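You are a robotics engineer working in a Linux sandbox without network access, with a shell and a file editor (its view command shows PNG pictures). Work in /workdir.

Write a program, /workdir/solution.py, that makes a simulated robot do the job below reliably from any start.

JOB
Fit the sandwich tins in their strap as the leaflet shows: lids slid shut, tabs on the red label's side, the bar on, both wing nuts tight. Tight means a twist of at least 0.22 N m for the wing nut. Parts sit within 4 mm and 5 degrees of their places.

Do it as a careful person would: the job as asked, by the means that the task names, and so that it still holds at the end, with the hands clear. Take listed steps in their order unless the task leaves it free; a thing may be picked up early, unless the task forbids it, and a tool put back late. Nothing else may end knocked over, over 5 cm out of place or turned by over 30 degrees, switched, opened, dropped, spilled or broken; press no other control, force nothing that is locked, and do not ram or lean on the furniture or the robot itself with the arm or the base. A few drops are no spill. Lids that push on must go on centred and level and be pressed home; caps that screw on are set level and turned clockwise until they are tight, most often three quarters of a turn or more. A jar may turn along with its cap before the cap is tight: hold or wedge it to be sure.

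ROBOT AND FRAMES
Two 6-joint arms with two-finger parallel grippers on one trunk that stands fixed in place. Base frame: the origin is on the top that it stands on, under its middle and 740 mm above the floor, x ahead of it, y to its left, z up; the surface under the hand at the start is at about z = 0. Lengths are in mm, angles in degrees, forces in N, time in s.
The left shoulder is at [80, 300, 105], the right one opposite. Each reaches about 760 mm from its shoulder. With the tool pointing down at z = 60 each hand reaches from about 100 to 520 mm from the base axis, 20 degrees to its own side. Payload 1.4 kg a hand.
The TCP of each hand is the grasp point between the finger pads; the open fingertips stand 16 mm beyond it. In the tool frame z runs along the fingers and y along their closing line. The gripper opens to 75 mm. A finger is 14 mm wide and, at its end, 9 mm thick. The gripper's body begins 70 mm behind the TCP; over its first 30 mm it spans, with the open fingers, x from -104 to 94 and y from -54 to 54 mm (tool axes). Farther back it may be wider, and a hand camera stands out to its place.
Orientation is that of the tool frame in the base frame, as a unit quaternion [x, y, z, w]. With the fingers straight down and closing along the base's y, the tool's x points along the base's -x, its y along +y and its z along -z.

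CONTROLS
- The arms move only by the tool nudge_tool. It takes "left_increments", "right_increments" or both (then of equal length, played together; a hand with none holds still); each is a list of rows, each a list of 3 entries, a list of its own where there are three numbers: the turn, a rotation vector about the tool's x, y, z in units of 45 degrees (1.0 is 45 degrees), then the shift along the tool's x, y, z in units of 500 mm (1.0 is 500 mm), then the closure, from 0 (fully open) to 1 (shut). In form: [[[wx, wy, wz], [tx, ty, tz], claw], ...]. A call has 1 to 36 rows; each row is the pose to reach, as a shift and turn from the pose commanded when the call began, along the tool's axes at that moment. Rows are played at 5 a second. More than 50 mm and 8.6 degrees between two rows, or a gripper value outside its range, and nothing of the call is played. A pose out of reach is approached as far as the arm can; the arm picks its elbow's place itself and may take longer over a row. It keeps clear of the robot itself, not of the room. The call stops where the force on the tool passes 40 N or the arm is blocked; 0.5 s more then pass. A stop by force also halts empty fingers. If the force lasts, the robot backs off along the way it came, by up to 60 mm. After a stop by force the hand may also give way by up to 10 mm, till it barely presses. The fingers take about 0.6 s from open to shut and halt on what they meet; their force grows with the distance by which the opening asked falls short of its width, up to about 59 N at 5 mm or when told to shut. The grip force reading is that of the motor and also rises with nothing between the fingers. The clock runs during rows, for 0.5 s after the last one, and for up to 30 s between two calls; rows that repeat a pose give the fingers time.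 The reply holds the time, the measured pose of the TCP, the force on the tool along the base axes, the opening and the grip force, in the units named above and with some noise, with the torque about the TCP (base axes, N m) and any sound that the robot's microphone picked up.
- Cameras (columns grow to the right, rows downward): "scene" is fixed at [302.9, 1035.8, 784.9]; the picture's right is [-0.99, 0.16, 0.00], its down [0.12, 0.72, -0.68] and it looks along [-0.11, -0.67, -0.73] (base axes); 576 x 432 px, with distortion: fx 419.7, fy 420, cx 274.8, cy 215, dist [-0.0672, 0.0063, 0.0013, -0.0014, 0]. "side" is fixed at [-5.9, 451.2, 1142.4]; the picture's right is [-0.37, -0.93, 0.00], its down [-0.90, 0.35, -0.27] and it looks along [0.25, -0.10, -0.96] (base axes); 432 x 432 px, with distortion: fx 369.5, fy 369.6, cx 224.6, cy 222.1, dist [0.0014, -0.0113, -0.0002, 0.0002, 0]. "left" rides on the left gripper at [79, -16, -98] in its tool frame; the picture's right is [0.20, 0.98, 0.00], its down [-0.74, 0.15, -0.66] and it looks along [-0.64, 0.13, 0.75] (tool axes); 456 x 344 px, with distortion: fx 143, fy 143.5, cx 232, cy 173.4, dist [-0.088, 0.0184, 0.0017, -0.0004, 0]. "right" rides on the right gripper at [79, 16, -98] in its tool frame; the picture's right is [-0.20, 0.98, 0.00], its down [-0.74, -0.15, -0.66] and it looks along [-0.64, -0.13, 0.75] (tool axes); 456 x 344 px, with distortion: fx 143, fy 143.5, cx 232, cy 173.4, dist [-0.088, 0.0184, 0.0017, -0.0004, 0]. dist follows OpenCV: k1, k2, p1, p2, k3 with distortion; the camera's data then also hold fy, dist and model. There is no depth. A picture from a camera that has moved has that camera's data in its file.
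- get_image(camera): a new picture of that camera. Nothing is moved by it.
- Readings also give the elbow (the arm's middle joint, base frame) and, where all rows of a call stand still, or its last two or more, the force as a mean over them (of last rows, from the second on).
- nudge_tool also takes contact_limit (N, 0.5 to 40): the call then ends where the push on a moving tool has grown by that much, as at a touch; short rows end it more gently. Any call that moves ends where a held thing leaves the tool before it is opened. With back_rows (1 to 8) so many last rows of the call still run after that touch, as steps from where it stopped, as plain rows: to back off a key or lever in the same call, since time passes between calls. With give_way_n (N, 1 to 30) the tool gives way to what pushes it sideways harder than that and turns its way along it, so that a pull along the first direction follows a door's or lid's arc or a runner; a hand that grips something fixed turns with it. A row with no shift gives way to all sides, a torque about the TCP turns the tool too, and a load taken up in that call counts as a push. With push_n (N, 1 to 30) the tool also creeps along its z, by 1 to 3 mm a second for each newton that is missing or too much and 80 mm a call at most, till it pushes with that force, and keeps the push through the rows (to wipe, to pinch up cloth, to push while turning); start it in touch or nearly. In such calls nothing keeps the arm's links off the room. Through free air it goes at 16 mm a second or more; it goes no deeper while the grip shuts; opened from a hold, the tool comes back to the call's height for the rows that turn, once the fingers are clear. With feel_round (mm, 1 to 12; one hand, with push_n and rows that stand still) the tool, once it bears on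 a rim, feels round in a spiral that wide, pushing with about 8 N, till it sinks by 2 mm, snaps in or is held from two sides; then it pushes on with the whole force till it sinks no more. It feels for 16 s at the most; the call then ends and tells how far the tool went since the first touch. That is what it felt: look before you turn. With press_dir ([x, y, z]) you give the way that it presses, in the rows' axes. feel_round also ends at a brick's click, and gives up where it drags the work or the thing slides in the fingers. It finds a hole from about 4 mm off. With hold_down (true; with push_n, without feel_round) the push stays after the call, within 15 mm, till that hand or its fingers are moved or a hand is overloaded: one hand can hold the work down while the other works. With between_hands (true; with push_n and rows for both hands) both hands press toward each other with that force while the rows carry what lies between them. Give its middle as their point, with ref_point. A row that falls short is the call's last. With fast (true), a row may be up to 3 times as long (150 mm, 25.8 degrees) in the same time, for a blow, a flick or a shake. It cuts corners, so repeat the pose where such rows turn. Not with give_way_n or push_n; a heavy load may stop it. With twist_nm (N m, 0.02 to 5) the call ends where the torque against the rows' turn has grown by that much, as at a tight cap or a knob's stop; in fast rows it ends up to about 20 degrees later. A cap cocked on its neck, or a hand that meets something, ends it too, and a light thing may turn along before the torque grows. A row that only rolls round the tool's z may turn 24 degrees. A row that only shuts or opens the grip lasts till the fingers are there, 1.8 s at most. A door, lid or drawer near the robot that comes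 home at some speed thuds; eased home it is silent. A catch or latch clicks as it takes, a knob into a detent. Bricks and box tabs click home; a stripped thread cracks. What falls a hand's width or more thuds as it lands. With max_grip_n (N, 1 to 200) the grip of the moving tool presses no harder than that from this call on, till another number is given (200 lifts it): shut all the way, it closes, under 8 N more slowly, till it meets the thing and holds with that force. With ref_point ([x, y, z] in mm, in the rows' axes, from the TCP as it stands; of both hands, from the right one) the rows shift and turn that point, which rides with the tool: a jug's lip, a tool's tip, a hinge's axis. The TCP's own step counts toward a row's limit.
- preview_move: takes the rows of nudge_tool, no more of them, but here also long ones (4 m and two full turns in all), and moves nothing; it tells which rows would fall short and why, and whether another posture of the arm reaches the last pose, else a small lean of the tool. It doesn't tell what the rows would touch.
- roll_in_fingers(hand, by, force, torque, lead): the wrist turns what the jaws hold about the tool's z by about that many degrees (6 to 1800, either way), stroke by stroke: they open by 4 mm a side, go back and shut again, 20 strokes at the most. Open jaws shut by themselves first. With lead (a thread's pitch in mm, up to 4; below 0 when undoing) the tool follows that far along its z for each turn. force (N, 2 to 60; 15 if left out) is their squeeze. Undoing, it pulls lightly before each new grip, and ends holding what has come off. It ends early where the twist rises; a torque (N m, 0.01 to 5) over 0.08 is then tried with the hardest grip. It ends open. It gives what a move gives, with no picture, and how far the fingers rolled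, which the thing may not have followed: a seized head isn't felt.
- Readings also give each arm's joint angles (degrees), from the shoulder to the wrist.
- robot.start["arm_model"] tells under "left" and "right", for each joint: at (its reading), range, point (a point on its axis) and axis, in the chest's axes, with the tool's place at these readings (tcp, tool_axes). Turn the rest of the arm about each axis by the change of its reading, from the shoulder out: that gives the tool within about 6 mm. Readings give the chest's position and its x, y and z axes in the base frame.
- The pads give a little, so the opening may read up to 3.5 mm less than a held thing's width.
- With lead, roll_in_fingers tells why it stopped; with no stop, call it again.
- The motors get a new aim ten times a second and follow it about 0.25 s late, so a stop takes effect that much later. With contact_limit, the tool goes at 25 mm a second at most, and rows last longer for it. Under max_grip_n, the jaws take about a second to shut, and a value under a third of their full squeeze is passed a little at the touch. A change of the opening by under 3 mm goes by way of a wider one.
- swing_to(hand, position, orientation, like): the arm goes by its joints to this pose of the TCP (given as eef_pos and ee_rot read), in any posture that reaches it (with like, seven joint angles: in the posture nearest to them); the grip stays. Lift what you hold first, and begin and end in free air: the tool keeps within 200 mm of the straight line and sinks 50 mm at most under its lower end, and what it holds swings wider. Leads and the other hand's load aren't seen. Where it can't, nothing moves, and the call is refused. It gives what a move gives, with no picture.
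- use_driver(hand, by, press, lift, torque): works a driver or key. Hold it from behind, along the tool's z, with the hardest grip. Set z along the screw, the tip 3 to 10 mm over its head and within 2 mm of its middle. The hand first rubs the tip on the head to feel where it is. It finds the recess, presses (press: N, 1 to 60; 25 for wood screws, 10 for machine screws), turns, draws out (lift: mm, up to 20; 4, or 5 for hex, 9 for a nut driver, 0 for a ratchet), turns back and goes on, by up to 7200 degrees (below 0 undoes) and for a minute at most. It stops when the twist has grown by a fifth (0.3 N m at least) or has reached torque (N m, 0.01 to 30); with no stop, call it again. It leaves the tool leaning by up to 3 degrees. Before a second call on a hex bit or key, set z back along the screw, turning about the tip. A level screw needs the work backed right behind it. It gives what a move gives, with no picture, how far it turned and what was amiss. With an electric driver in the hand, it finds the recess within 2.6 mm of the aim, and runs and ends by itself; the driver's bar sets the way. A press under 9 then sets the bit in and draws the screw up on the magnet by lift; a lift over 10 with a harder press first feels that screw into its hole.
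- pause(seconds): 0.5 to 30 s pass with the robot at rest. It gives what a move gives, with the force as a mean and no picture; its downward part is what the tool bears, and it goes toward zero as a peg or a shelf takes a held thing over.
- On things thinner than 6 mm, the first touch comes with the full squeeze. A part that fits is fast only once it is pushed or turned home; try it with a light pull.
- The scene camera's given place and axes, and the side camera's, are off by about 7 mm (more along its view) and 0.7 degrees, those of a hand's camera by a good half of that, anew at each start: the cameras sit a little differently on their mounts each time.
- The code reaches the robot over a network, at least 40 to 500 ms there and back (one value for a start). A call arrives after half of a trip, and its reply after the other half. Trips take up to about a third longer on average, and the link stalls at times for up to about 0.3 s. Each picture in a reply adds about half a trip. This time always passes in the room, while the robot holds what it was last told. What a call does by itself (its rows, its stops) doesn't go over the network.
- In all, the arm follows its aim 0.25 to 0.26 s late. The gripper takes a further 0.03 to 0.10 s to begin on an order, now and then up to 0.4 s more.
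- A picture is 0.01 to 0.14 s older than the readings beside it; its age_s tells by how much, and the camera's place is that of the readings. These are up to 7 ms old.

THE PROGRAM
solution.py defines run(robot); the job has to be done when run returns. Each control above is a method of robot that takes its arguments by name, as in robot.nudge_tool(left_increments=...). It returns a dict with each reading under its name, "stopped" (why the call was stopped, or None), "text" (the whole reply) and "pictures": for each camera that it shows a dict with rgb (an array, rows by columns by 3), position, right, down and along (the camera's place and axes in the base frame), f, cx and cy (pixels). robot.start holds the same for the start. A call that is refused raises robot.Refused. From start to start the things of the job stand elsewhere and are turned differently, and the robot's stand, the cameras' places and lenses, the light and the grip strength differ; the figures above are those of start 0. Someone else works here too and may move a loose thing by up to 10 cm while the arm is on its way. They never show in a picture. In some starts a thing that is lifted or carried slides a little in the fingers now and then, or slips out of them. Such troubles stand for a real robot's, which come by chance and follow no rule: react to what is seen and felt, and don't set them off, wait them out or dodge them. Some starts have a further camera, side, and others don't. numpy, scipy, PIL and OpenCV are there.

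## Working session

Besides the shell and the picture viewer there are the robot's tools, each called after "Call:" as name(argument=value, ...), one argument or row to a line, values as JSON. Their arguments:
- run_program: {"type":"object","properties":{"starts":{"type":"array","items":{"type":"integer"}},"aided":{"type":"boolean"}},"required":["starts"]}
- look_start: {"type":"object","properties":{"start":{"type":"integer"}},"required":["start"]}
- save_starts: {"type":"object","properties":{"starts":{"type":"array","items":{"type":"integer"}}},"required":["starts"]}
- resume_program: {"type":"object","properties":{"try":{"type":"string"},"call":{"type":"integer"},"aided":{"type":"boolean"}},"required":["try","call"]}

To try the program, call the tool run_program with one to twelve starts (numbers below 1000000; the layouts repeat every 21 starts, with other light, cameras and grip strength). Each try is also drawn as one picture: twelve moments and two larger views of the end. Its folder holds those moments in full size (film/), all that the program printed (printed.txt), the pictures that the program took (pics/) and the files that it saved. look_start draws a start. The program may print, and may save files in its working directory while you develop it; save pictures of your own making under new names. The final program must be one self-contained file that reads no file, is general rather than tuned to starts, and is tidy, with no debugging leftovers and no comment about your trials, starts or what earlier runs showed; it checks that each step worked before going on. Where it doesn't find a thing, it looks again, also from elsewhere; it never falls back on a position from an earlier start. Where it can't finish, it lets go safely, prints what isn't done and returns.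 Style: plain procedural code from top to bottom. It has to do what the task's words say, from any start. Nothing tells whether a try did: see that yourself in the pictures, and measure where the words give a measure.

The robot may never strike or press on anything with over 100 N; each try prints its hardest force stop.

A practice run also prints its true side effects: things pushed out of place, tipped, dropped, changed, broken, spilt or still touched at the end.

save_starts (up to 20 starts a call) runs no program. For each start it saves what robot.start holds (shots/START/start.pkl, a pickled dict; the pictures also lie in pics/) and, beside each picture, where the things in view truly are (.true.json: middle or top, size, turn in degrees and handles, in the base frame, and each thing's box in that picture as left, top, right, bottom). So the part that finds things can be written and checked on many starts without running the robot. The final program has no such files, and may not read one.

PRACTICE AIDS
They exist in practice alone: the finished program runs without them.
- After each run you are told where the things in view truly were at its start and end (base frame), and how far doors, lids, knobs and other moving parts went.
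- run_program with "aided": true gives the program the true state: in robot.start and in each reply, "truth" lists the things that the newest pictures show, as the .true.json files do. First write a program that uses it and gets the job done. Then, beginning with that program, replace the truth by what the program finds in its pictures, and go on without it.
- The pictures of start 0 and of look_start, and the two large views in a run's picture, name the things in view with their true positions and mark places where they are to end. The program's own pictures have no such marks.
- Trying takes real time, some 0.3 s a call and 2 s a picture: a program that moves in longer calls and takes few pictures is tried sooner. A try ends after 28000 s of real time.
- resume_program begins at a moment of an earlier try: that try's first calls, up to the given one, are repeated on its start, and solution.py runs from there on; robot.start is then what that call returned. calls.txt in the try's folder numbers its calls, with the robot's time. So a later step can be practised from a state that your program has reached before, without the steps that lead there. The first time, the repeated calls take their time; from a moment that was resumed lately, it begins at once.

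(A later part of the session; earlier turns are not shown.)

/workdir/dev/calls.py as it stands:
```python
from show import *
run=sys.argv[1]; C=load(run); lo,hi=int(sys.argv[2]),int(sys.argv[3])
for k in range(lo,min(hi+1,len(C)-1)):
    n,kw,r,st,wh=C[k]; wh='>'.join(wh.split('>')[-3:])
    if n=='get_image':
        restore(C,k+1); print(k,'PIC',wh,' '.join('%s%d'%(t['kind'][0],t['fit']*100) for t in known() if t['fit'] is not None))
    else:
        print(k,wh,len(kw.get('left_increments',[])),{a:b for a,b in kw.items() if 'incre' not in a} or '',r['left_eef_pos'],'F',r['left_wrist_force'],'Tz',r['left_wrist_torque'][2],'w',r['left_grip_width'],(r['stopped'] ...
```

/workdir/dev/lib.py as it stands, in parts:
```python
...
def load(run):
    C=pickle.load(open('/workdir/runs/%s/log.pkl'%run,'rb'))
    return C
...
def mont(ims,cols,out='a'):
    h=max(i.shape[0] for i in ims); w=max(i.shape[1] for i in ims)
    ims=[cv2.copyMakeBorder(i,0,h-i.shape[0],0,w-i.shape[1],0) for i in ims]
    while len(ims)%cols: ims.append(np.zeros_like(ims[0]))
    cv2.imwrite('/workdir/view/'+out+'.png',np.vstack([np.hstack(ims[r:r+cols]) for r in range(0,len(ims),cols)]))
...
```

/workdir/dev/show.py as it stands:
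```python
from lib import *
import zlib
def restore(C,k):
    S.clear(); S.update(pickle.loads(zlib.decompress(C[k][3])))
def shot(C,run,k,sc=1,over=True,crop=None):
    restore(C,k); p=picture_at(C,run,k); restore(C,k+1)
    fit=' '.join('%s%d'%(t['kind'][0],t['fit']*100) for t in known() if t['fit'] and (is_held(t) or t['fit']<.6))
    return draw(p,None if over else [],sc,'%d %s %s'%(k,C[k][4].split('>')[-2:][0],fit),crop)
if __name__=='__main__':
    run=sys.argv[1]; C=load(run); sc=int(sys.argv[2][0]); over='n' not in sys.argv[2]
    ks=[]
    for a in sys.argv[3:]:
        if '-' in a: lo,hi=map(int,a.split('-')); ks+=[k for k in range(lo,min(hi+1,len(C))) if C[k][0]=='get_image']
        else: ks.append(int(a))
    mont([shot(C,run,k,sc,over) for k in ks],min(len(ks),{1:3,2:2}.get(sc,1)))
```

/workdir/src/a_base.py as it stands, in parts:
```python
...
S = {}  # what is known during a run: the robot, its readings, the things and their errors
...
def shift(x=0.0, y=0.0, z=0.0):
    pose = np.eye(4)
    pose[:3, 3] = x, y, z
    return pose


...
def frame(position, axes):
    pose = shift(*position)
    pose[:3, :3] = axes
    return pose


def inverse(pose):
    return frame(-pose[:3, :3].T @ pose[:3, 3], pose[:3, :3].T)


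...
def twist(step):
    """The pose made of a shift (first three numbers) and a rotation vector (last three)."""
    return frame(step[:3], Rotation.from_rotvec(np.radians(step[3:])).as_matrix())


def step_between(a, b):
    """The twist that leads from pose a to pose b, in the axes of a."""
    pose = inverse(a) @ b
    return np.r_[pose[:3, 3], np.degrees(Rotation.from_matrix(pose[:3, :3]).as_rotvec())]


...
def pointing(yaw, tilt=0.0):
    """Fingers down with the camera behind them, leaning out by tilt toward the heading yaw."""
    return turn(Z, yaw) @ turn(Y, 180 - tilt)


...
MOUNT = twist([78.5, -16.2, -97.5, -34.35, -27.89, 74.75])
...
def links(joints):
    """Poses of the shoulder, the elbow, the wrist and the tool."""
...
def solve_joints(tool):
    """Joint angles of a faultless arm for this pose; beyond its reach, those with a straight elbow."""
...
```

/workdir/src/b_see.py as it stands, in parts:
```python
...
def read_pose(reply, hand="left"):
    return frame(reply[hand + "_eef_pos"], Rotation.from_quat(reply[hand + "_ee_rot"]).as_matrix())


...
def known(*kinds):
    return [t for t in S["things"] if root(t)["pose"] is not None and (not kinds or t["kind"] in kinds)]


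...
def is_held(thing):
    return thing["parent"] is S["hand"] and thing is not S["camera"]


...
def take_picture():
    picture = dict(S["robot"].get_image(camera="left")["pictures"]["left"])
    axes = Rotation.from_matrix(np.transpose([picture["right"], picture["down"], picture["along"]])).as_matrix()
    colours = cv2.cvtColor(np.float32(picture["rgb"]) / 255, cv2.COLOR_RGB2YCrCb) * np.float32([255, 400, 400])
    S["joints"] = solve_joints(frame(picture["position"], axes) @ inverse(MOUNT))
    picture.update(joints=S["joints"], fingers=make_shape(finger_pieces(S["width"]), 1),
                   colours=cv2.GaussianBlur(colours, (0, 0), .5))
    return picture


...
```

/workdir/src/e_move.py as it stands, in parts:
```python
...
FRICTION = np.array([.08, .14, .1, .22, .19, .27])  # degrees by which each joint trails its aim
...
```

View /workdir/view/a.png

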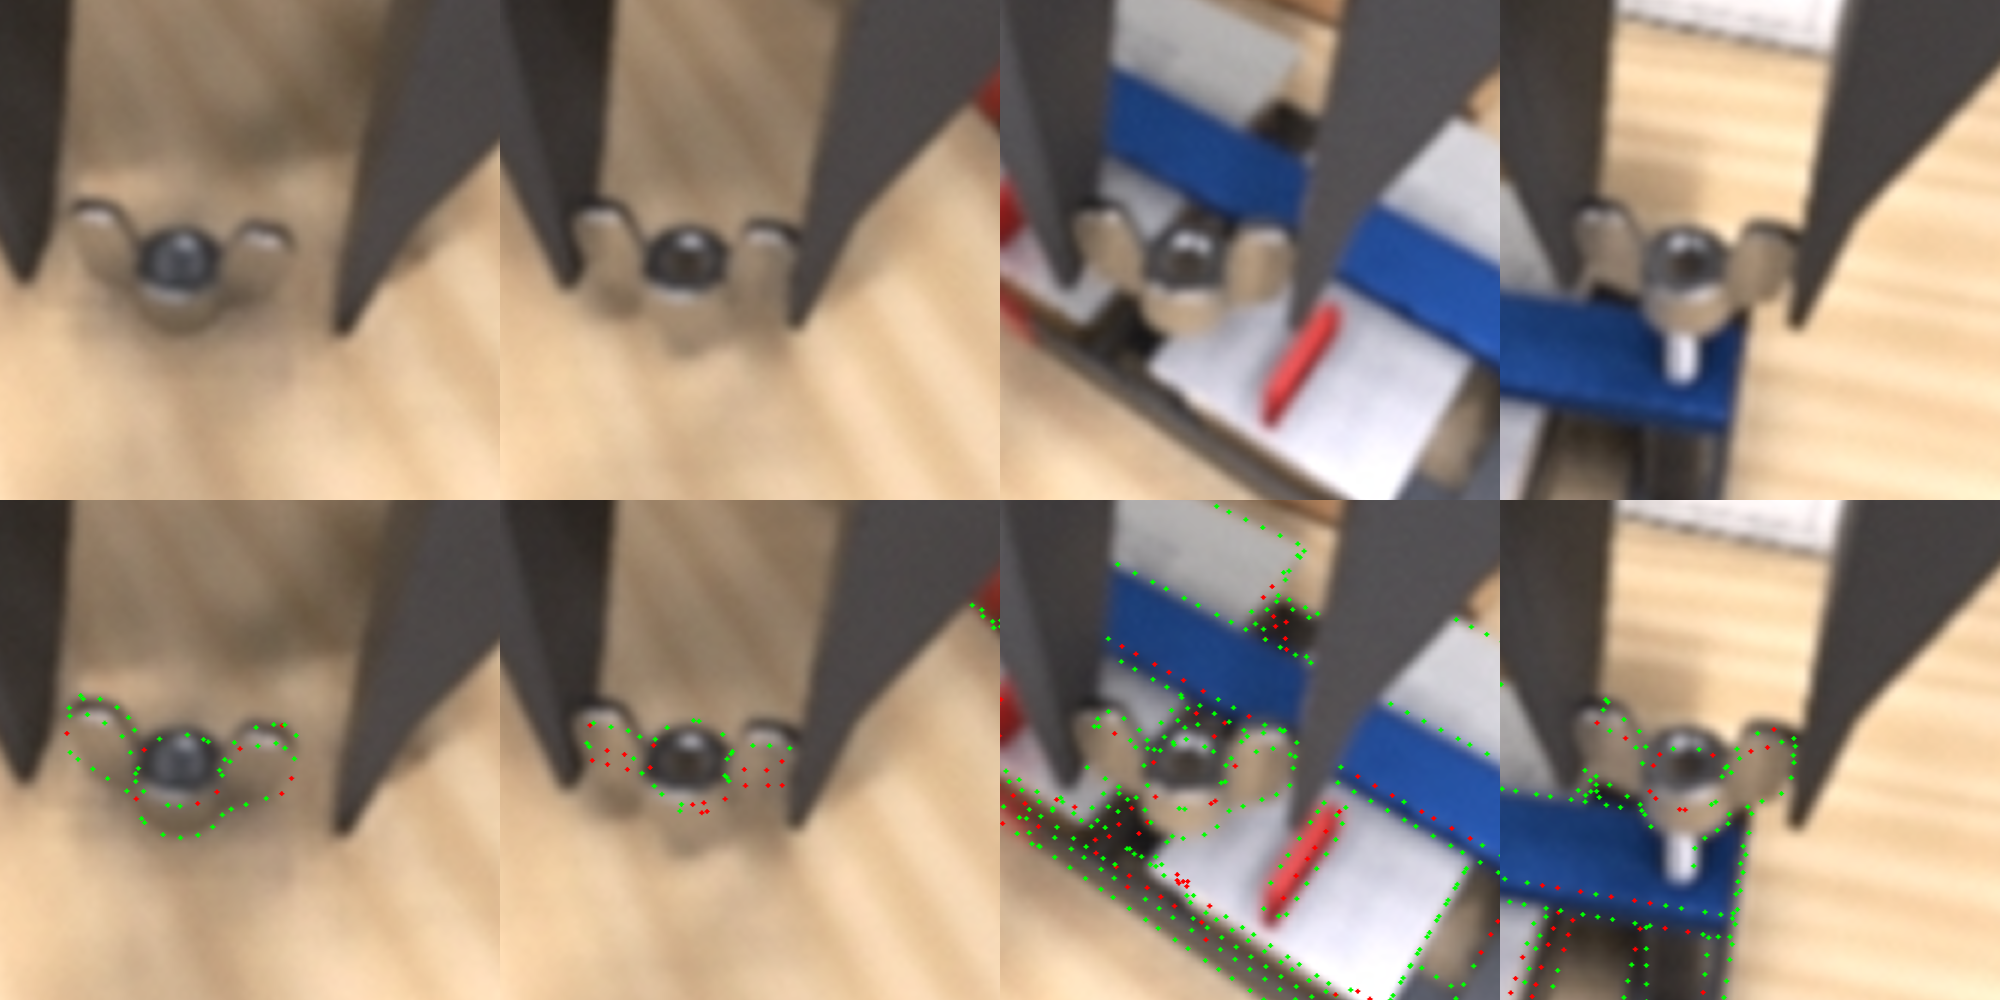

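```bash
cd /workdir/dev; export OMP_NUM_THREADS=1; cat > t12.py <<'E'
from show import *
def moves(run):
    C=load(run); out=[]
    for k in range(1,len(C)-1):
        n,kw,r,st,wh=C[k]
        if n!='nudge_tool' or 'left_increments' not in kw or 'set_opening' in wh: continue
        restore(C,k); aim0=S['aim']; j0=S['joints']; way=S['way']
        row=kw['left_increments'][-1]; T=links(aim0)[3]@twist(np.r_[np.array(row[1])*500,np.array(row[0])*45])
        aim=solve_joints(T); goal=aim-FRICTION*way; j1=solve_joints(read_pose(r))
        out.append(dict(k=k,wh=wh,stop=bool(r['stopped']),aim0=aim0,aim=aim,goal=goal,j0=j0,j1=j1,way=way,rows=len(kw['left_increments']),kw={a:b for a,b in kw.items() if 'incr' not in a},F=r['left_wrist_force']))
    return out
if __name__=='__main__':
  for run in sys.argv[1:]:
    M=moves(run)
    for name,sel in (('home_in',lambda m:'home_in' in m['wh']),('pick ease',lambda m:m['wh'].endswith('pick>ease')),('move',lambda m:m['wh'].endswith('>move')),('travel',lambda m:m['wh'].endswith('travel'))):
        L=[m for m in M if sel(m) and not m['stop']]
        e=np.array([links(m['j1'])[3][:3,3]-links(m['goal'])[3][:3,3] for m in L]); ej=np.array([m['j1']-m['goal'] for m in L])
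        print(run[4:],name,len(L),'rms',np.sqrt((e**2).mean(0)),'max',np.abs(e).max(0),'j',np.sqrt((ej**2).mean(0)))
E
python t12.py 014_start0 014_start1 014_start3 014_start8 014_start15; python - <<'E'
from t12 import *
M=moves('014_start1')
for m in M:
    if 113<m['k']<156: print(m['k'],m['wh'].split('>')[-2:],m['rows'],int(m['stop']),'d',links(m['goal'])[3][:3,3]-links(m['j0'])[3][:3,3],'miss',links(m['j1'])[3][:3,3]-links(m['goal'])[3][:3,3],'dj',m['goal']-m['j0'],'ej',m['j1']-m['goal'],m['F'])
E
```

```text
start0 home_in 37 rms [3.37 1.93 1.47] max [10.23  5.13  4.07] j [0.27 1.14 1.63 0.88 0.6  0.43]
start0 pick ease 31 rms [0.85 0.77 1.25] max [2.46 2.21 3.68] j [0.09 0.51 1.15 0.71 0.09 0.16]
start0 move 54 rms [ 5.53 10.18 10.91] max [36.05 73.95 66.86] j [1.77 1.89 1.54 1.43 0.38 0.52]
start0 travel 29 rms [12.   47.5  14.74] max [ 54.21 244.25  61.22] j [9.25 7.06 5.9  1.51 0.5  0.69]
start1 home_in 48 rms [0.74 0.46 0.64] max [1.6  1.18 1.68] j [0.14 0.17 0.18 0.16 0.12 0.15]
start1 pick ease 16 rms [0.91 0.98 0.93] max [2.71 2.06 2.25] j [0.11 0.23 0.47 0.23 0.12 0.15]
start1 move 39 rms [1.08 0.86 1.18] max [3.92 2.52 3.2 ] j [0.12 0.29 0.52 0.39 0.14 0.16]
start1 travel 22 rms [1.5  1.18 1.06] max [3.45 2.61 3.32] j [0.19 0.37 0.42 0.36 0.21 0.25]
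start3 home_in 15 rms [0.4  0.41 0.45] max [0.66 0.79 1.11] j [0.14 0.16 0.14 0.13 0.13 0.15]
start3 pick ease 27 rms [0.83 0.96 1.73] max [2.59 2.88 5.62] j [0.08 0.46 0.99 0.54 0.14 0.14]
start3 move 43 rms [1.37 0.9  1.3 ] max [5.59 2.86 5.41] j [0.15 0.36 0.77 0.57 0.18 0.2 ]
start3 travel 24 rms [1.1  1.1  1.08] max [2.28 2.4  2.57] j [0.16 0.28 0.41 0.32 0.25 0.22]
start8 home_in 24 rms [0.6  0.62 0.56] max [1.2  1.44 1.15] j [0.22 0.28 0.24 0.21 0.18 0.22]
start8 pick ease 26 rms [1.03 0.7  1.71] max [3.09 1.91 4.87] j [0.1  0.26 0.64 0.43 0.15 0.13]
start8 move 43 rms [1.52 0.93 1.33] max [7.   3.37 3.78] j [0.16 0.28 0.45 0.59 0.16 0.21]
start8 travel 25 rms [ 29.05 106.09   8.45] max [145.14 530.39  41.81] j [20.37 20.54 22.92  6.43 12.62 20.19]
start15 home_in 43 rms [0.79 0.46 1.14] max [2.35 1.23 3.06] j [0.08 0.16 0.4  0.28 0.11 0.15]
start15 pick ease 65 rms [0.8  0.61 2.39] max [2.78 2.47 6.85] j [0.08 0.57 1.4  0.83 0.13 0.14]
start15 move 116 rms [1.68 0.79 1.89] max [12.87  3.64 10.32] j [0.08 0.34 0.72 0.67 0.2  0.34]
start15 travel 43 rms [ 3.75 46.84  9.85] max [ 23.81 307.07  63.83] j [ 9.55  1.59  3.99  1.94  2.99 27.88]
114 ['bring', 'travel'] 16 0 d [-132.63 -236.85   17.03] miss [-1.95 -1.91 -1.06] dj [ 28.33 -51.79  74.25 -21.14  -0.89  18.58] ej [ 0.18 -0.47  0.73 -0.35 -0.32  0.16] [0.5, 0.2, -0.4]
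116 ['bring', 'move'] 1 0 d [ 3.23 -2.85 -8.92] miss [0.72 0.26 0.33] dj [ 0.71  1.    0.97 -2.04  0.33  0.9 ] ej [-0.06 -0.02 -0.08 -0.08 -0.02 -0.03] [-0.5, -0.5, 0.4]
118 ['home_in', 'ease'] 2 0 d [-2.56 -0.8  -3.06] miss [ 1.43 -0.26  1.68] dj [ 0.17 -0.43  1.19 -0.79 -0.02 -0.09] ej [ 0.06  0.17 -0.58  0.36  0.01  0.05] [0.0, 0.8, -0.2]
120 ['home_in', 'ease'] 1 0 d [-3.58 -0.02  0.5 ] miss [-1.6  -0.8  -0.18] dj [-0.05 -0.68  0.65  0.15 -0.09 -0.13] ej [ 0.21  0.01  0.09  0.28  0.04 -0.03] [1.6, 0.1, -0.4]
122 ['home_in', 'ease'] 1 0 d [-0.77  0.66  2.72] miss [-0.03  0.07  0.48] dj [-0.25 -0.37 -0.24  0.54 -0.16 -0.  ] ej [-0.09 -0.14  0.03 -0.01 -0.14 -0.11] [-1.2, -0.3, -1.4]
124 ['home_in', 'ease'] 1 0 d [-2.45  0.98  1.87] miss [ 0.03 -0.38 -0.04] dj [-0.14 -0.57  0.21  0.41  0.17  0.14] ej [ 0.01  0.06 -0.05  0.05 -0.09  0.09] [-0.1, -0.1, -0.4]
125 ['seat_tin', 'ease'] 4 1 d [ -0.14   0.31 -12.97] miss [-3.46  0.49  7.97] dj [ 0.    0.67  2.3  -3.03  0.09 -0.08] ej [-0.18 -0.52 -1.2   2.46 -0.07  0.02] [-0.5, 0.0, -1.7]
127 ['seat_tin', 'move'] 3 0 d [ 0.2   0.16 30.02] miss [ 3.92 -0.25  1.35] dj [-0.03 -1.33 -5.49  6.83  0.   -0.03] ej [ 0.26  0.23 -0.64 -0.2   0.3   0.08] [0.5, -0.8, -1.6]
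128 ['bring', 'travel'] 2 0 d [-3.63 -0.32 -6.68] miss [ 2.03 -0.08 -0.92] dj [ 0.04  4.43 -2.55  3.5  -0.04 -0.05] ej [ 0.11  0.27 -0.15 -0.33  0.13  0.01] [1.2, 0.0, -2.0]
130 ['bring', 'move'] 1 0 d [-5.65 -1.24 -8.56] miss [-0.31 -0.69 -0.84] dj [ 0.18  0.49  1.73 -0.8  -0.1   0.01] ej [ 0.16 -0.12  0.31 -0.29  0.03  0.08] [1.4, 0.2, -0.6]
132 ['home_in', 'ease'] 1 0 d [-2.02  0.54 -1.31] miss [ 0.75 -0.38  0.61] dj [-0.2   0.06  0.34  0.05 -0.14 -0.1 ] ej [ 0.03  0.04 -0.21  0.09 -0.09 -0.  ] [0.0, -0.2, 0.0]
134 ['home_in', 'ease'] 1 0 d [-2.66  1.02  2.42] miss [-0.13  0.03  0.5 ] dj [-0.2  -0.31 -0.08  0.79  0.06 -0.  ] ej [-0.03 -0.21  0.1  -0.06 -0.09 -0.16] [-0.4, 0.3, -1.2]
136 ['home_in', 'ease'] 1 0 d [-2.09  0.5   2.22] miss [-0.41 -0.34  0.34] dj [-0.12 -0.29 -0.09  0.67  0.03  0.07] ej [ 0.05 -0.25  0.18 -0.09  0.01  0.18] [-1.2, 0.3, -1.3]
138 ['home_in', 'ease'] 1 0 d [-1.8   0.52  2.15] miss [0.6  0.21 0.69] dj [-0.09 -0.23 -0.15  0.66  0.01 -0.17] ej [-0.02 -0.22  0.02 -0.14  0.04  0.04] [-1.4, -0.4, -1.0]
139 ['seat_tin', 'ease'] 4 1 d [ -0.7   -0.27 -13.69] miss [-0.3  -0.13 10.49] dj [ 0.04  0.96  2.13 -2.76 -0.04 -0.03] ej [ 0.04 -0.68 -1.63  2.32  0.05  0.11] [-1.3, -0.4, -0.8]
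141 ['seat_tin', 'move'] 3 0 d [ 0.25  0.15 30.01] miss [0.79 0.69 1.46] dj [-0.03 -1.3  -5.37  6.68  0.   -0.03] ej [-0.12  0.19 -0.54  0.42  0.03 -0.05] [0.8, -0.3, -1.7]
142 ['bring', 'travel'] 2 0 d [-2.92 -0.94 -9.25] miss [ 0.02  0.24 -0.35] dj [ 0.24  2.8  -0.36  0.94  0.07 -0.02] ej [-0.04  0.19 -0.1   0.1  -0.03 -0.22] [-1.3, 0.5, -1.5]
144 ['bring', 'move'] 1 0 d [-2.49 -0.75 -8.52] miss [ 0.55  0.39 -0.04] dj [ 0.24 -0.1   2.13 -1.98  0.16  0.12] ej [ 0.    0.04 -0.07 -0.06  0.14  0.05] [-1.6, 0.3, -1.3]
146 ['home_in', 'ease'] 1 0 d [-2.6  -0.95 -2.47] miss [-0.56  0.49  0.01] dj [ 0.18  0.    0.73 -0.27 -0.01  0.11] ej [-0.16 -0.31  0.33 -0.23 -0.01  0.23] [-0.5, 0.3, -0.7]
148 ['home_in', 'ease'] 1 0 d [-1.84 -0.43  3.15] miss [ 0.32 -0.87 -0.42] dj [ 0.08  0.16 -0.68  1.31 -0.06 -0.17] ej [ 0.22  0.11 -0.03 -0.05  0.07  0.17] [-2.1, 0.5, -1.7]
150 ['home_in', 'ease'] 2 0 d [-2.34  0.46  3.23] miss [-0.39  0.17 -0.12] dj [-0.08 -0.9   0.33  0.32  0.03 -0.08] ej [-0.04  0.25 -0.17  0.28 -0.01 -0.02] [-0.5, 0.3, -2.1]
152 ['home_in', 'ease'] 1 0 d [-1.64  0.28  2.96] miss [-1.09  0.1   0.51] dj [ 0.03 -1.04  0.47 -0.01  0.19  0.13] ej [ 0.04  0.01 -0.03  0.31  0.12  0.06] [2.0, -0.4, -0.2]
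153 ['seat_tin', 'ease'] 4 0 d [  0.98  -0.17 -13.51] miss [ 0.32 -0.33 -0.29] dj [-0.03  0.74  2.12 -3.15 -0.13 -0.05] ej [ 0.08  0.14 -0.1   0.02  0.   -0.03] [0.7, 0.0, -0.8]
154 ['seat_tin', 'ease'] 4 1 d [ -0.44   0.26 -13.7 ] miss [ 0.04 -0.16  6.1 ] dj [-0.07  0.82  2.18 -3.06 -0.01  0.04] ej [ 0.03 -0.38 -0.94  1.39  0.    0.03] [-1.7, 0.5, -1.0]
```

```bash
cd /workdir/dev; export OMP_NUM_THREADS=1; python - <<'E'
from show import *
run='014_start1'; C=load(run); ref=None
for k in range(112,157):
    if C[k][0]=='get_image':
        restore(C,k+1); t=[t for t in known() if is_held(t)]
        if t:
            t=t[0]; H=inverse(t['pose']); ref=H if ref is None else ref
            print(k,C[k][4].split('>')[-2],step_between(shift(0,0,44)@pointing(0),H),round(t['fit'],2),'strap',step_between(np.eye(4),S['strap']['pose'])[[0,1,5]],round(S['strap']['fit'],2),S['arm'][1:4],S['width'])
mont([shot(C,run,k,3,True)[150:950,300:1100] for k in (115,123,139-2,151)],2)
E
```

```text
113 pick [-2.21 -0.18  0.01 -0.12 -1.44 -0.13] 0.79 strap [301.64 268.23  -1.21] 0.64 [ 0.97 -0.09  1.71] 55.2
115 bring [-2.4  -0.17  0.28  0.02 -1.58  0.02] 0.8 strap [304.21 265.69  -0.67] 0.67 [ 0.92 -0.03  1.68] 55.2
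117 home_in [-2.62 -0.16  0.4   0.06 -1.77  0.08] 0.81 strap [304.54 265.21  -0.82] 0.68 [0.91 0.   1.66] 55.2
119 home_in [-2.68 -0.16  0.73  0.16 -1.65  0.06] 0.83 strap [304.72 264.99  -0.88] 0.69 [0.91 0.01 1.65] 55.2
121 home_in [-2.62 -0.15  0.95  0.24 -1.39  0.03] 0.82 strap [304.81 264.82  -0.91] 0.68 [0.91 0.01 1.65] 55.2
123 home_in [-2.7  -0.15  0.91  0.27 -1.52 -0.01] 0.82 strap [304.88 264.84  -0.9 ] 0.69 [0.91 0.01 1.65] 55.2
126 seat_tin [-1.75 -0.03  0.49  0.31  4.16  0.05] 0.74 strap [304.97 264.71  -0.9 ] 0.69 [0.91 0.02 1.64] 55.2
129 bring [-1.75 -0.03  0.27  0.36  5.15  0.02] 0.8 strap [304.94 264.48  -0.9 ] 0.66 [0.91 0.01 1.64] 55.2
131 home_in [-1.77 -0.03  0.45  0.46  5.45 -0.03] 0.79 strap [304.99 264.36  -0.9 ] 0.65 [0.9  0.01 1.65] 55.2
133 home_in [-1.8  -0.02  0.78  0.55  5.74  0.01] 0.8 strap [305.01 264.39  -0.88] 0.65 [ 0.91 -0.    1.66] 55.2
135 home_in [-1.83  0.    0.84  0.58  5.84 -0.05] 0.79 strap [305.04 264.38  -0.88] 0.64 [ 0.91 -0.    1.65] 55.2
137 home_in [-1.85  0.    0.78  0.6   5.88 -0.04] 0.8 strap [305.04 264.36  -0.87] 0.64 [ 0.91 -0.01  1.66] 55.2
140 seat_tin [-1.27  0.1   0.47  0.59  9.41 -0.09] 0.75 strap [305.07 264.25  -0.87] 0.64 [ 0.91 -0.01  1.66] 55.2
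143 bring [-1.45  0.08 -0.12  0.53  9.59 -0.02] 0.81 strap [304.99 264.19  -0.88] 0.63 [ 0.91 -0.01  1.66] 55.2
145 home_in [-1.4   0.09  0.21  0.5   9.98 -0.12] 0.79 strap [304.97 264.08  -0.88] 0.61 [ 0.91 -0.03  1.67] 55.2
147 home_in [-1.14  0.13  0.43  0.59 10.64 -0.17] 0.79 strap [304.98 264.03  -0.87] 0.6 [ 0.91 -0.04  1.68] 55.2
149 home_in [-1.19  0.12  0.39  0.48 10.42 -0.17] 0.79 strap [304.96 263.92  -0.87] 0.6 [ 0.91 -0.04  1.68] 55.2
151 home_in [-1.26  0.14  0.39  0.31 10.27 -0.18] 0.75 strap [304.93 263.96  -0.86] 0.6 [ 0.91 -0.04  1.68] 55.2
155 seat_tin [-1.62  0.04 -0.25  0.22  8.65 -0.14] 0.79 strap [305.   263.85  -0.87] 0.6 [ 0.91 -0.05  1.68] 55.2
```

View /workdir/view/a.png

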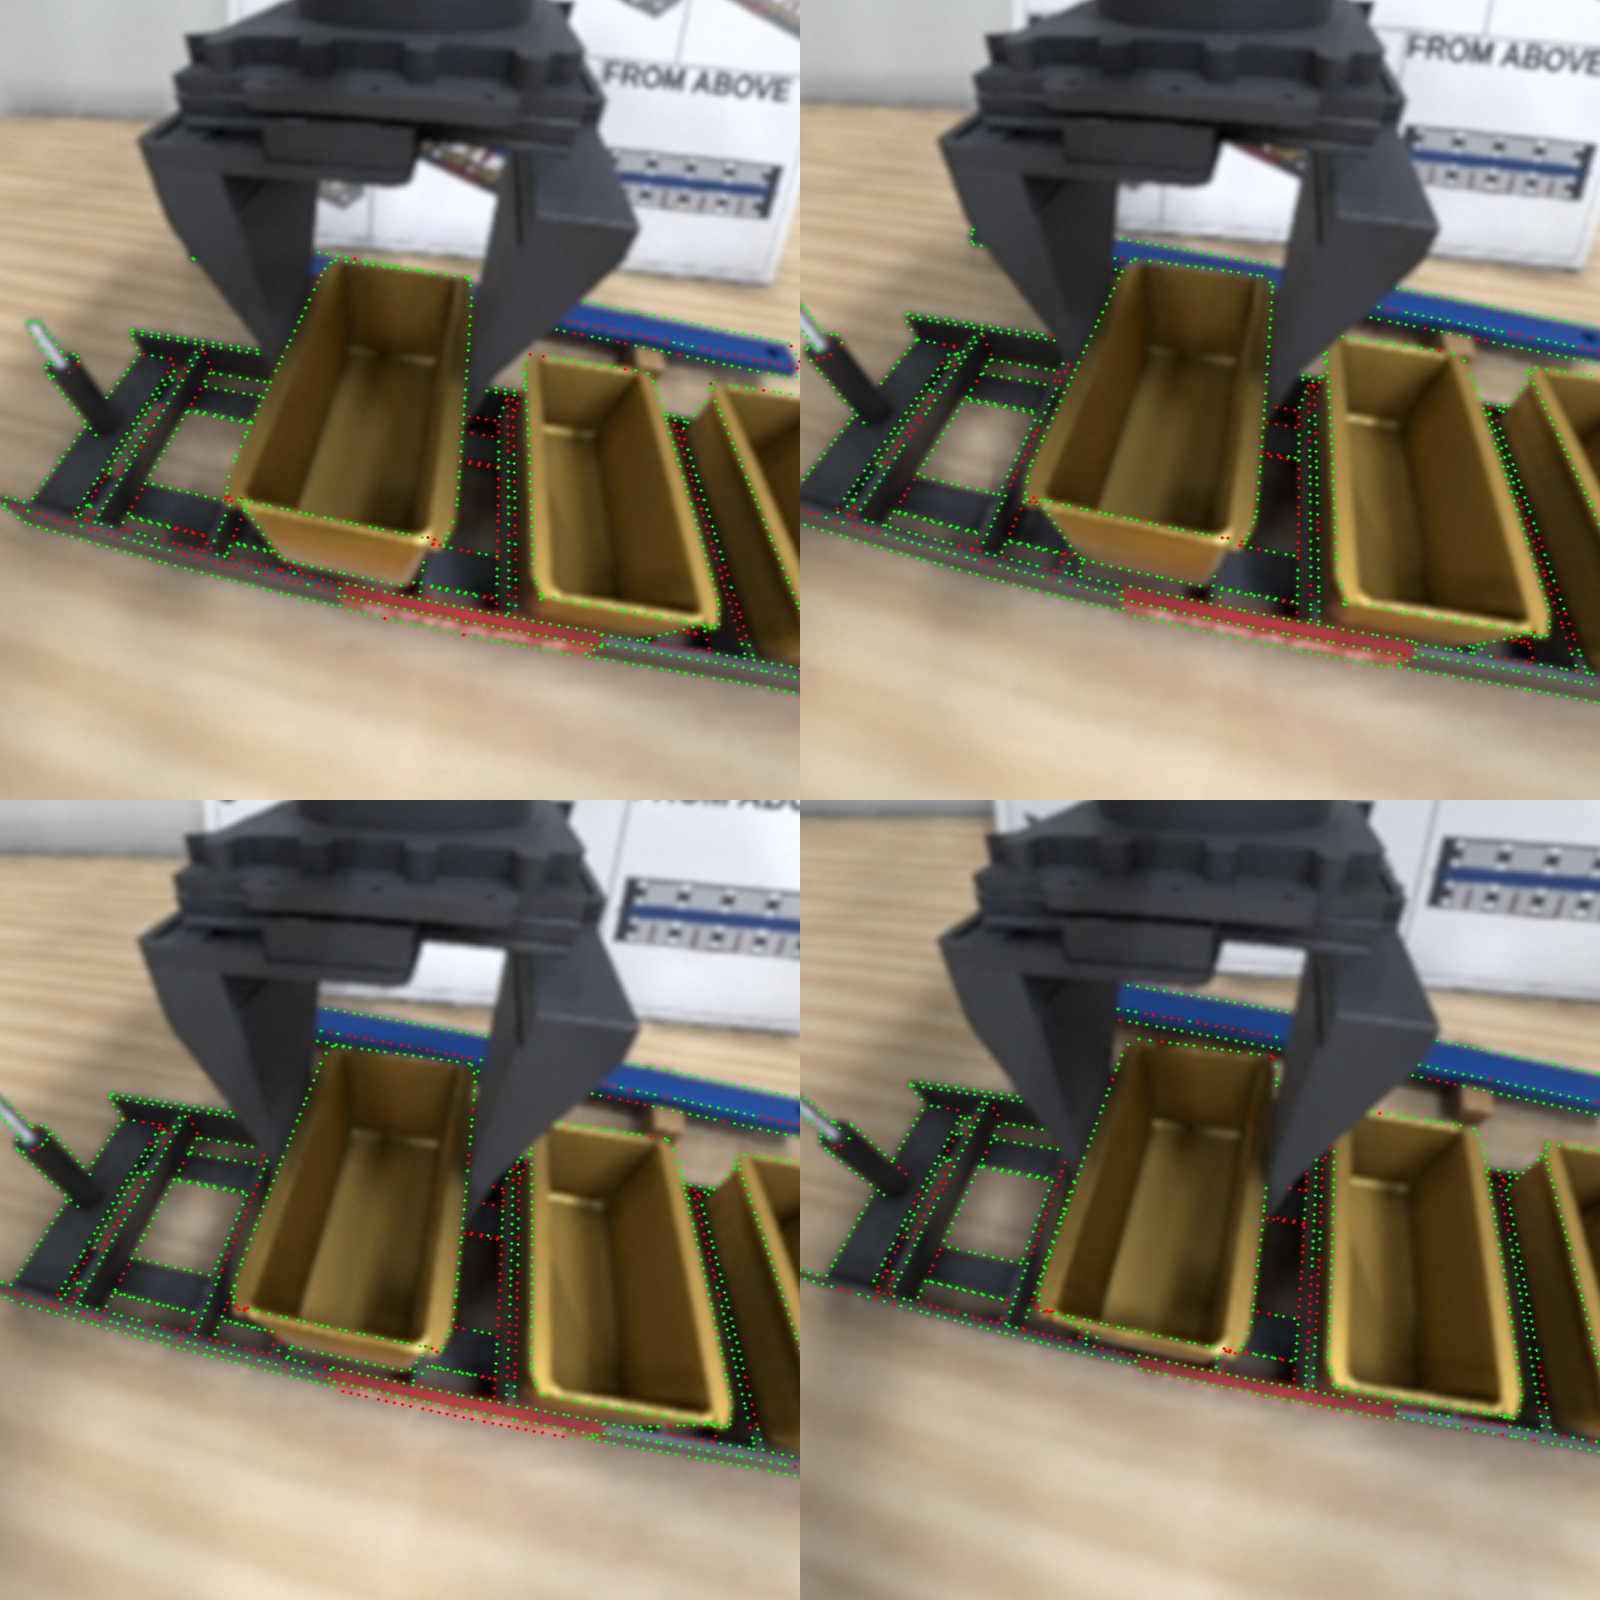

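```bash
cd /workdir/dev; export OMP_NUM_THREADS=1; python - <<'E'
from show import *
for s in (0,1,3,5,8,11,13,15):
    C=load('014_start%d'%s); D=[]
    def cam(p): return frame(p['position'],Rotation.from_matrix(np.transpose([p['right'],p['down'],p['along']])).as_matrix())
    for k in range(2,len(C)):
        if C[k][0]=='get_image' and C[k-1][0]=='nudge_tool':
            D.append(step_between(read_pose(C[k-1][2]),cam(C[k][2]['pictures']['left'])@inverse(MOUNT)))
    D=np.array(D); st=step_between(read_pose(C[0][2]),cam(C[0][2]['pictures']['left'])@inverse(MOUNT))
    print(s,np.median(D,0),'sd',D.std(0),'start',st)
print(C[6][0],list(C[[c[0] for c in C].index('get_image')][2]))
print(C[0][2]['pictures']['left'])
E
```

```text
0 [-0.05  0.06  0.07 -0.    0.   -0.  ] sd [0.28 0.24 0.25 0.06 0.07 0.05] start [-0.07 -0.16 -0.31 -0.08  0.04  0.01]
1 [-2.27  0.11  2.54  0.03 -0.   -0.03] sd [0.21 0.21 0.21 0.05 0.06 0.05] start [-2.38  0.17  2.87 -0.05 -0.04  0.03]
3 [ 0.3  -0.18 -0.14  0.1  -0.08 -0.06] sd [0.21 0.19 0.19 0.05 0.05 0.04] start [ 0.23 -0.2  -0.09  0.07  0.02  0.05]
5 [-0.18 -0.02 -0.08  0.02 -0.06 -0.05] sd [0.27 0.21 0.26 0.05 0.05 0.05] start [-0.19 -0.37 -0.3  -0.05 -0.04 -0.09]
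8 [ 0.19 -0.51 -0.04  0.08 -0.03  0.04] sd [0.32 0.2  0.28 0.05 0.06 0.05] start [ 0.09 -0.44  0.21  0.07 -0.04  0.04]
11 [ 0.17  0.01  0.06  0.09 -0.04 -0.  ] sd [0.3  0.24 0.24 0.06 0.05 0.05] start [-0.33  0.15 -0.07  0.18  0.06  0.05]
13 [-0.03  0.    0.04  0.02 -0.01 -0.03] sd [0.33 0.22 0.2  0.06 0.07 0.06] start [-0.4  -0.12 -0.31  0.07 -0.05  0.03]
15 [-0.02  0.05  0.11  0.03 -0.04 -0.04] sd [0.36 0.31 0.24 0.06 0.06 0.05] start [-0.22  0.11  0.13  0.05 -0.06 -0.05]
get_image ['stopped', 'text', 'taken', 'pictures']
{'position': array([320.1, 281.2, 228.9]), 'right': array([-0.21,  0.98, -0.  ]), 'down': array([0.74, 0.16, 0.66]), 'along': array([ 0.64,  0.13, -0.75]), 'f': 143.0, 'cx': 232.0, 'cy': 173.4, 'fy': 143.5, 'dist': array([-0.09,  0.02,  0.  , -0.  ,  0.  ]), 'model': 'radial', 'age_s': 0.044}
```

```bash
cd /workdir/dev; export OMP_NUM_THREADS=1; python calls.py 014_start5 150 163 | cut -c1-150; python calls.py 014_start8 265 280 | cut -c1-150; python - <<'E'
from show import *
run='014_start8'; C=load(run)
ks=[k for k in range(259,280) if C[k][0]=='get_image']
mont([shot(C,run,k,4,True)[300:1200,500:1400] for k in (259,262,269,279)],2)
E
```

```text
150 slide_lid>bring>travel 12  [237.3, 152.7, 85.6] F [0.7, 0.0, 0.3] Tz -0.01 w 60.6 
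151 PIC slide_lid>bring>look s75 t72 t78 t81 t83 l80 l78 l81 l78 b71
152 slide_lid>bring>move 1  [235.5, 152.6, 75.2] F [1.0, 0.4, 0.4] Tz 0.01 w 60.6 
153 PIC slide_lid>home_in>look s75 t74 t78 t76 t82 l79 l79 l81 l77 b75
154 slide_lid>home_in>ease 2 {'contact_limit': 6.0} [236.3, 153.0, 67.8] F [-0.5, 0.0, 0.2] Tz -0.02 w 60.6 
155 PIC slide_lid>home_in>look s74 t75 t79 t72 t84 l81 l81 l79 l77 b74
156 complete>slide_lid>ease 2 {'contact_limit': 3} [236.4, 153.5, 63.3] F [-0.7, 0.0, -1.2] Tz 0.0 w 60.6 stopped in row 2 (left hand): the force on t
157 PIC complete>slide_lid>look s75 t80 t80 t81 t84 l81 l80 l81 l77 b76
158 complete>slide_lid>ease 4 {'contact_limit': 6} [246.6, 154.5, 64.3] F [-2.5, 0.6, 0.6] Tz 0.02 w 60.6 
159 PIC complete>slide_lid>look s73 t70 t75 t75 t83 l80 l79 l80 l76 b76 n54
160 complete>slide_lid>ease 10 {'contact_limit': 6} [264.5, 154.3, 69.2] F [0.7, -1.5, 1.6] Tz -0.01 w 60.6 stopped in row 10 (left hand): the force o
161 PIC complete>slide_lid>look s44 t58 t37 t38 t80 l78 l78 l80 l77 b68 n65
162 complete>slide_lid>ease 8 {'contact_limit': 15} [238.2, 153.9, 67.9] F [1.8, -0.7, -0.7] Tz -0.04 w 60.6 
163 complete>slide_lid>move 2  [237.5, 154.6, 82.1] F [0.2, 1.1, -0.5] Tz 0.0 w 60.6 
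265 PIC slide_lid>bring>look s77 l79 l81 l76 l82 n46
266 slide_lid>bring>move 1  [253.0, 396.5, 76.3] F [-0.5, -0.5, -1.1] Tz -0.04 w 60.2 
267 PIC slide_lid>home_in>look s74 t85 l81 l80 l66 l82 n45
268 slide_lid>home_in>ease 2 {'contact_limit': 6.0} [251.9, 398.6, 71.7] F [0.8, 0.4, 0.5] Tz 0.03 w 60.2 
269 PIC slide_lid>home_in>look s75 t86 l81 l82 l61 l80 n47
270 slide_lid>home_in>ease 2 {'contact_limit': 6.0} [247.9, 397.2, 70.5] F [0.2, 0.5, 0.2] Tz 0.0 w 60.2 
271 PIC slide_lid>home_in>look s73 t85 l81 l81 l60 l80 n43
272 slide_lid>home_in>ease 1 {'contact_limit': 6.0} [247.4, 397.4, 71.0] F [-0.3, -0.3, -1.5] Tz 0.01 w 60.2 
273 PIC slide_lid>home_in>look s70 t86 l81 l81 l56 l80 n45
274 complete>slide_lid>ease 2 {'contact_limit': 3} [246.6, 398.0, 65.8] F [-0.3, 1.2, 0.3] Tz 0.0 w 60.2 
275 PIC complete>slide_lid>look s76 t86 l81 l85 l62 l81 n44
276 complete>slide_lid>ease 4 {'contact_limit': 6} [258.5, 397.9, 65.2] F [-2.0, -0.9, -0.1] Tz 0.0 w 60.2 
277 PIC complete>slide_lid>look s68 t86 l82 l84 l57 l80 n42
278 complete>slide_lid>ease 9 {'contact_limit': 6} [260.3, 399.3, 64.8] F [2.0, 0.1, -0.6] Tz 0.03 w 60.2 stopped in row 3 (left hand): the force on t
279 PIC complete>slide_lid>look s70 t55 t85 l83 l85 l53 l82 n50
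280 complete>slide_lid>ease 5 {'contact_limit': 15} [242.4, 395.2, 64.8] F [0.8, 0.3, 0.0] Tz 0.03 w 60.2 
```

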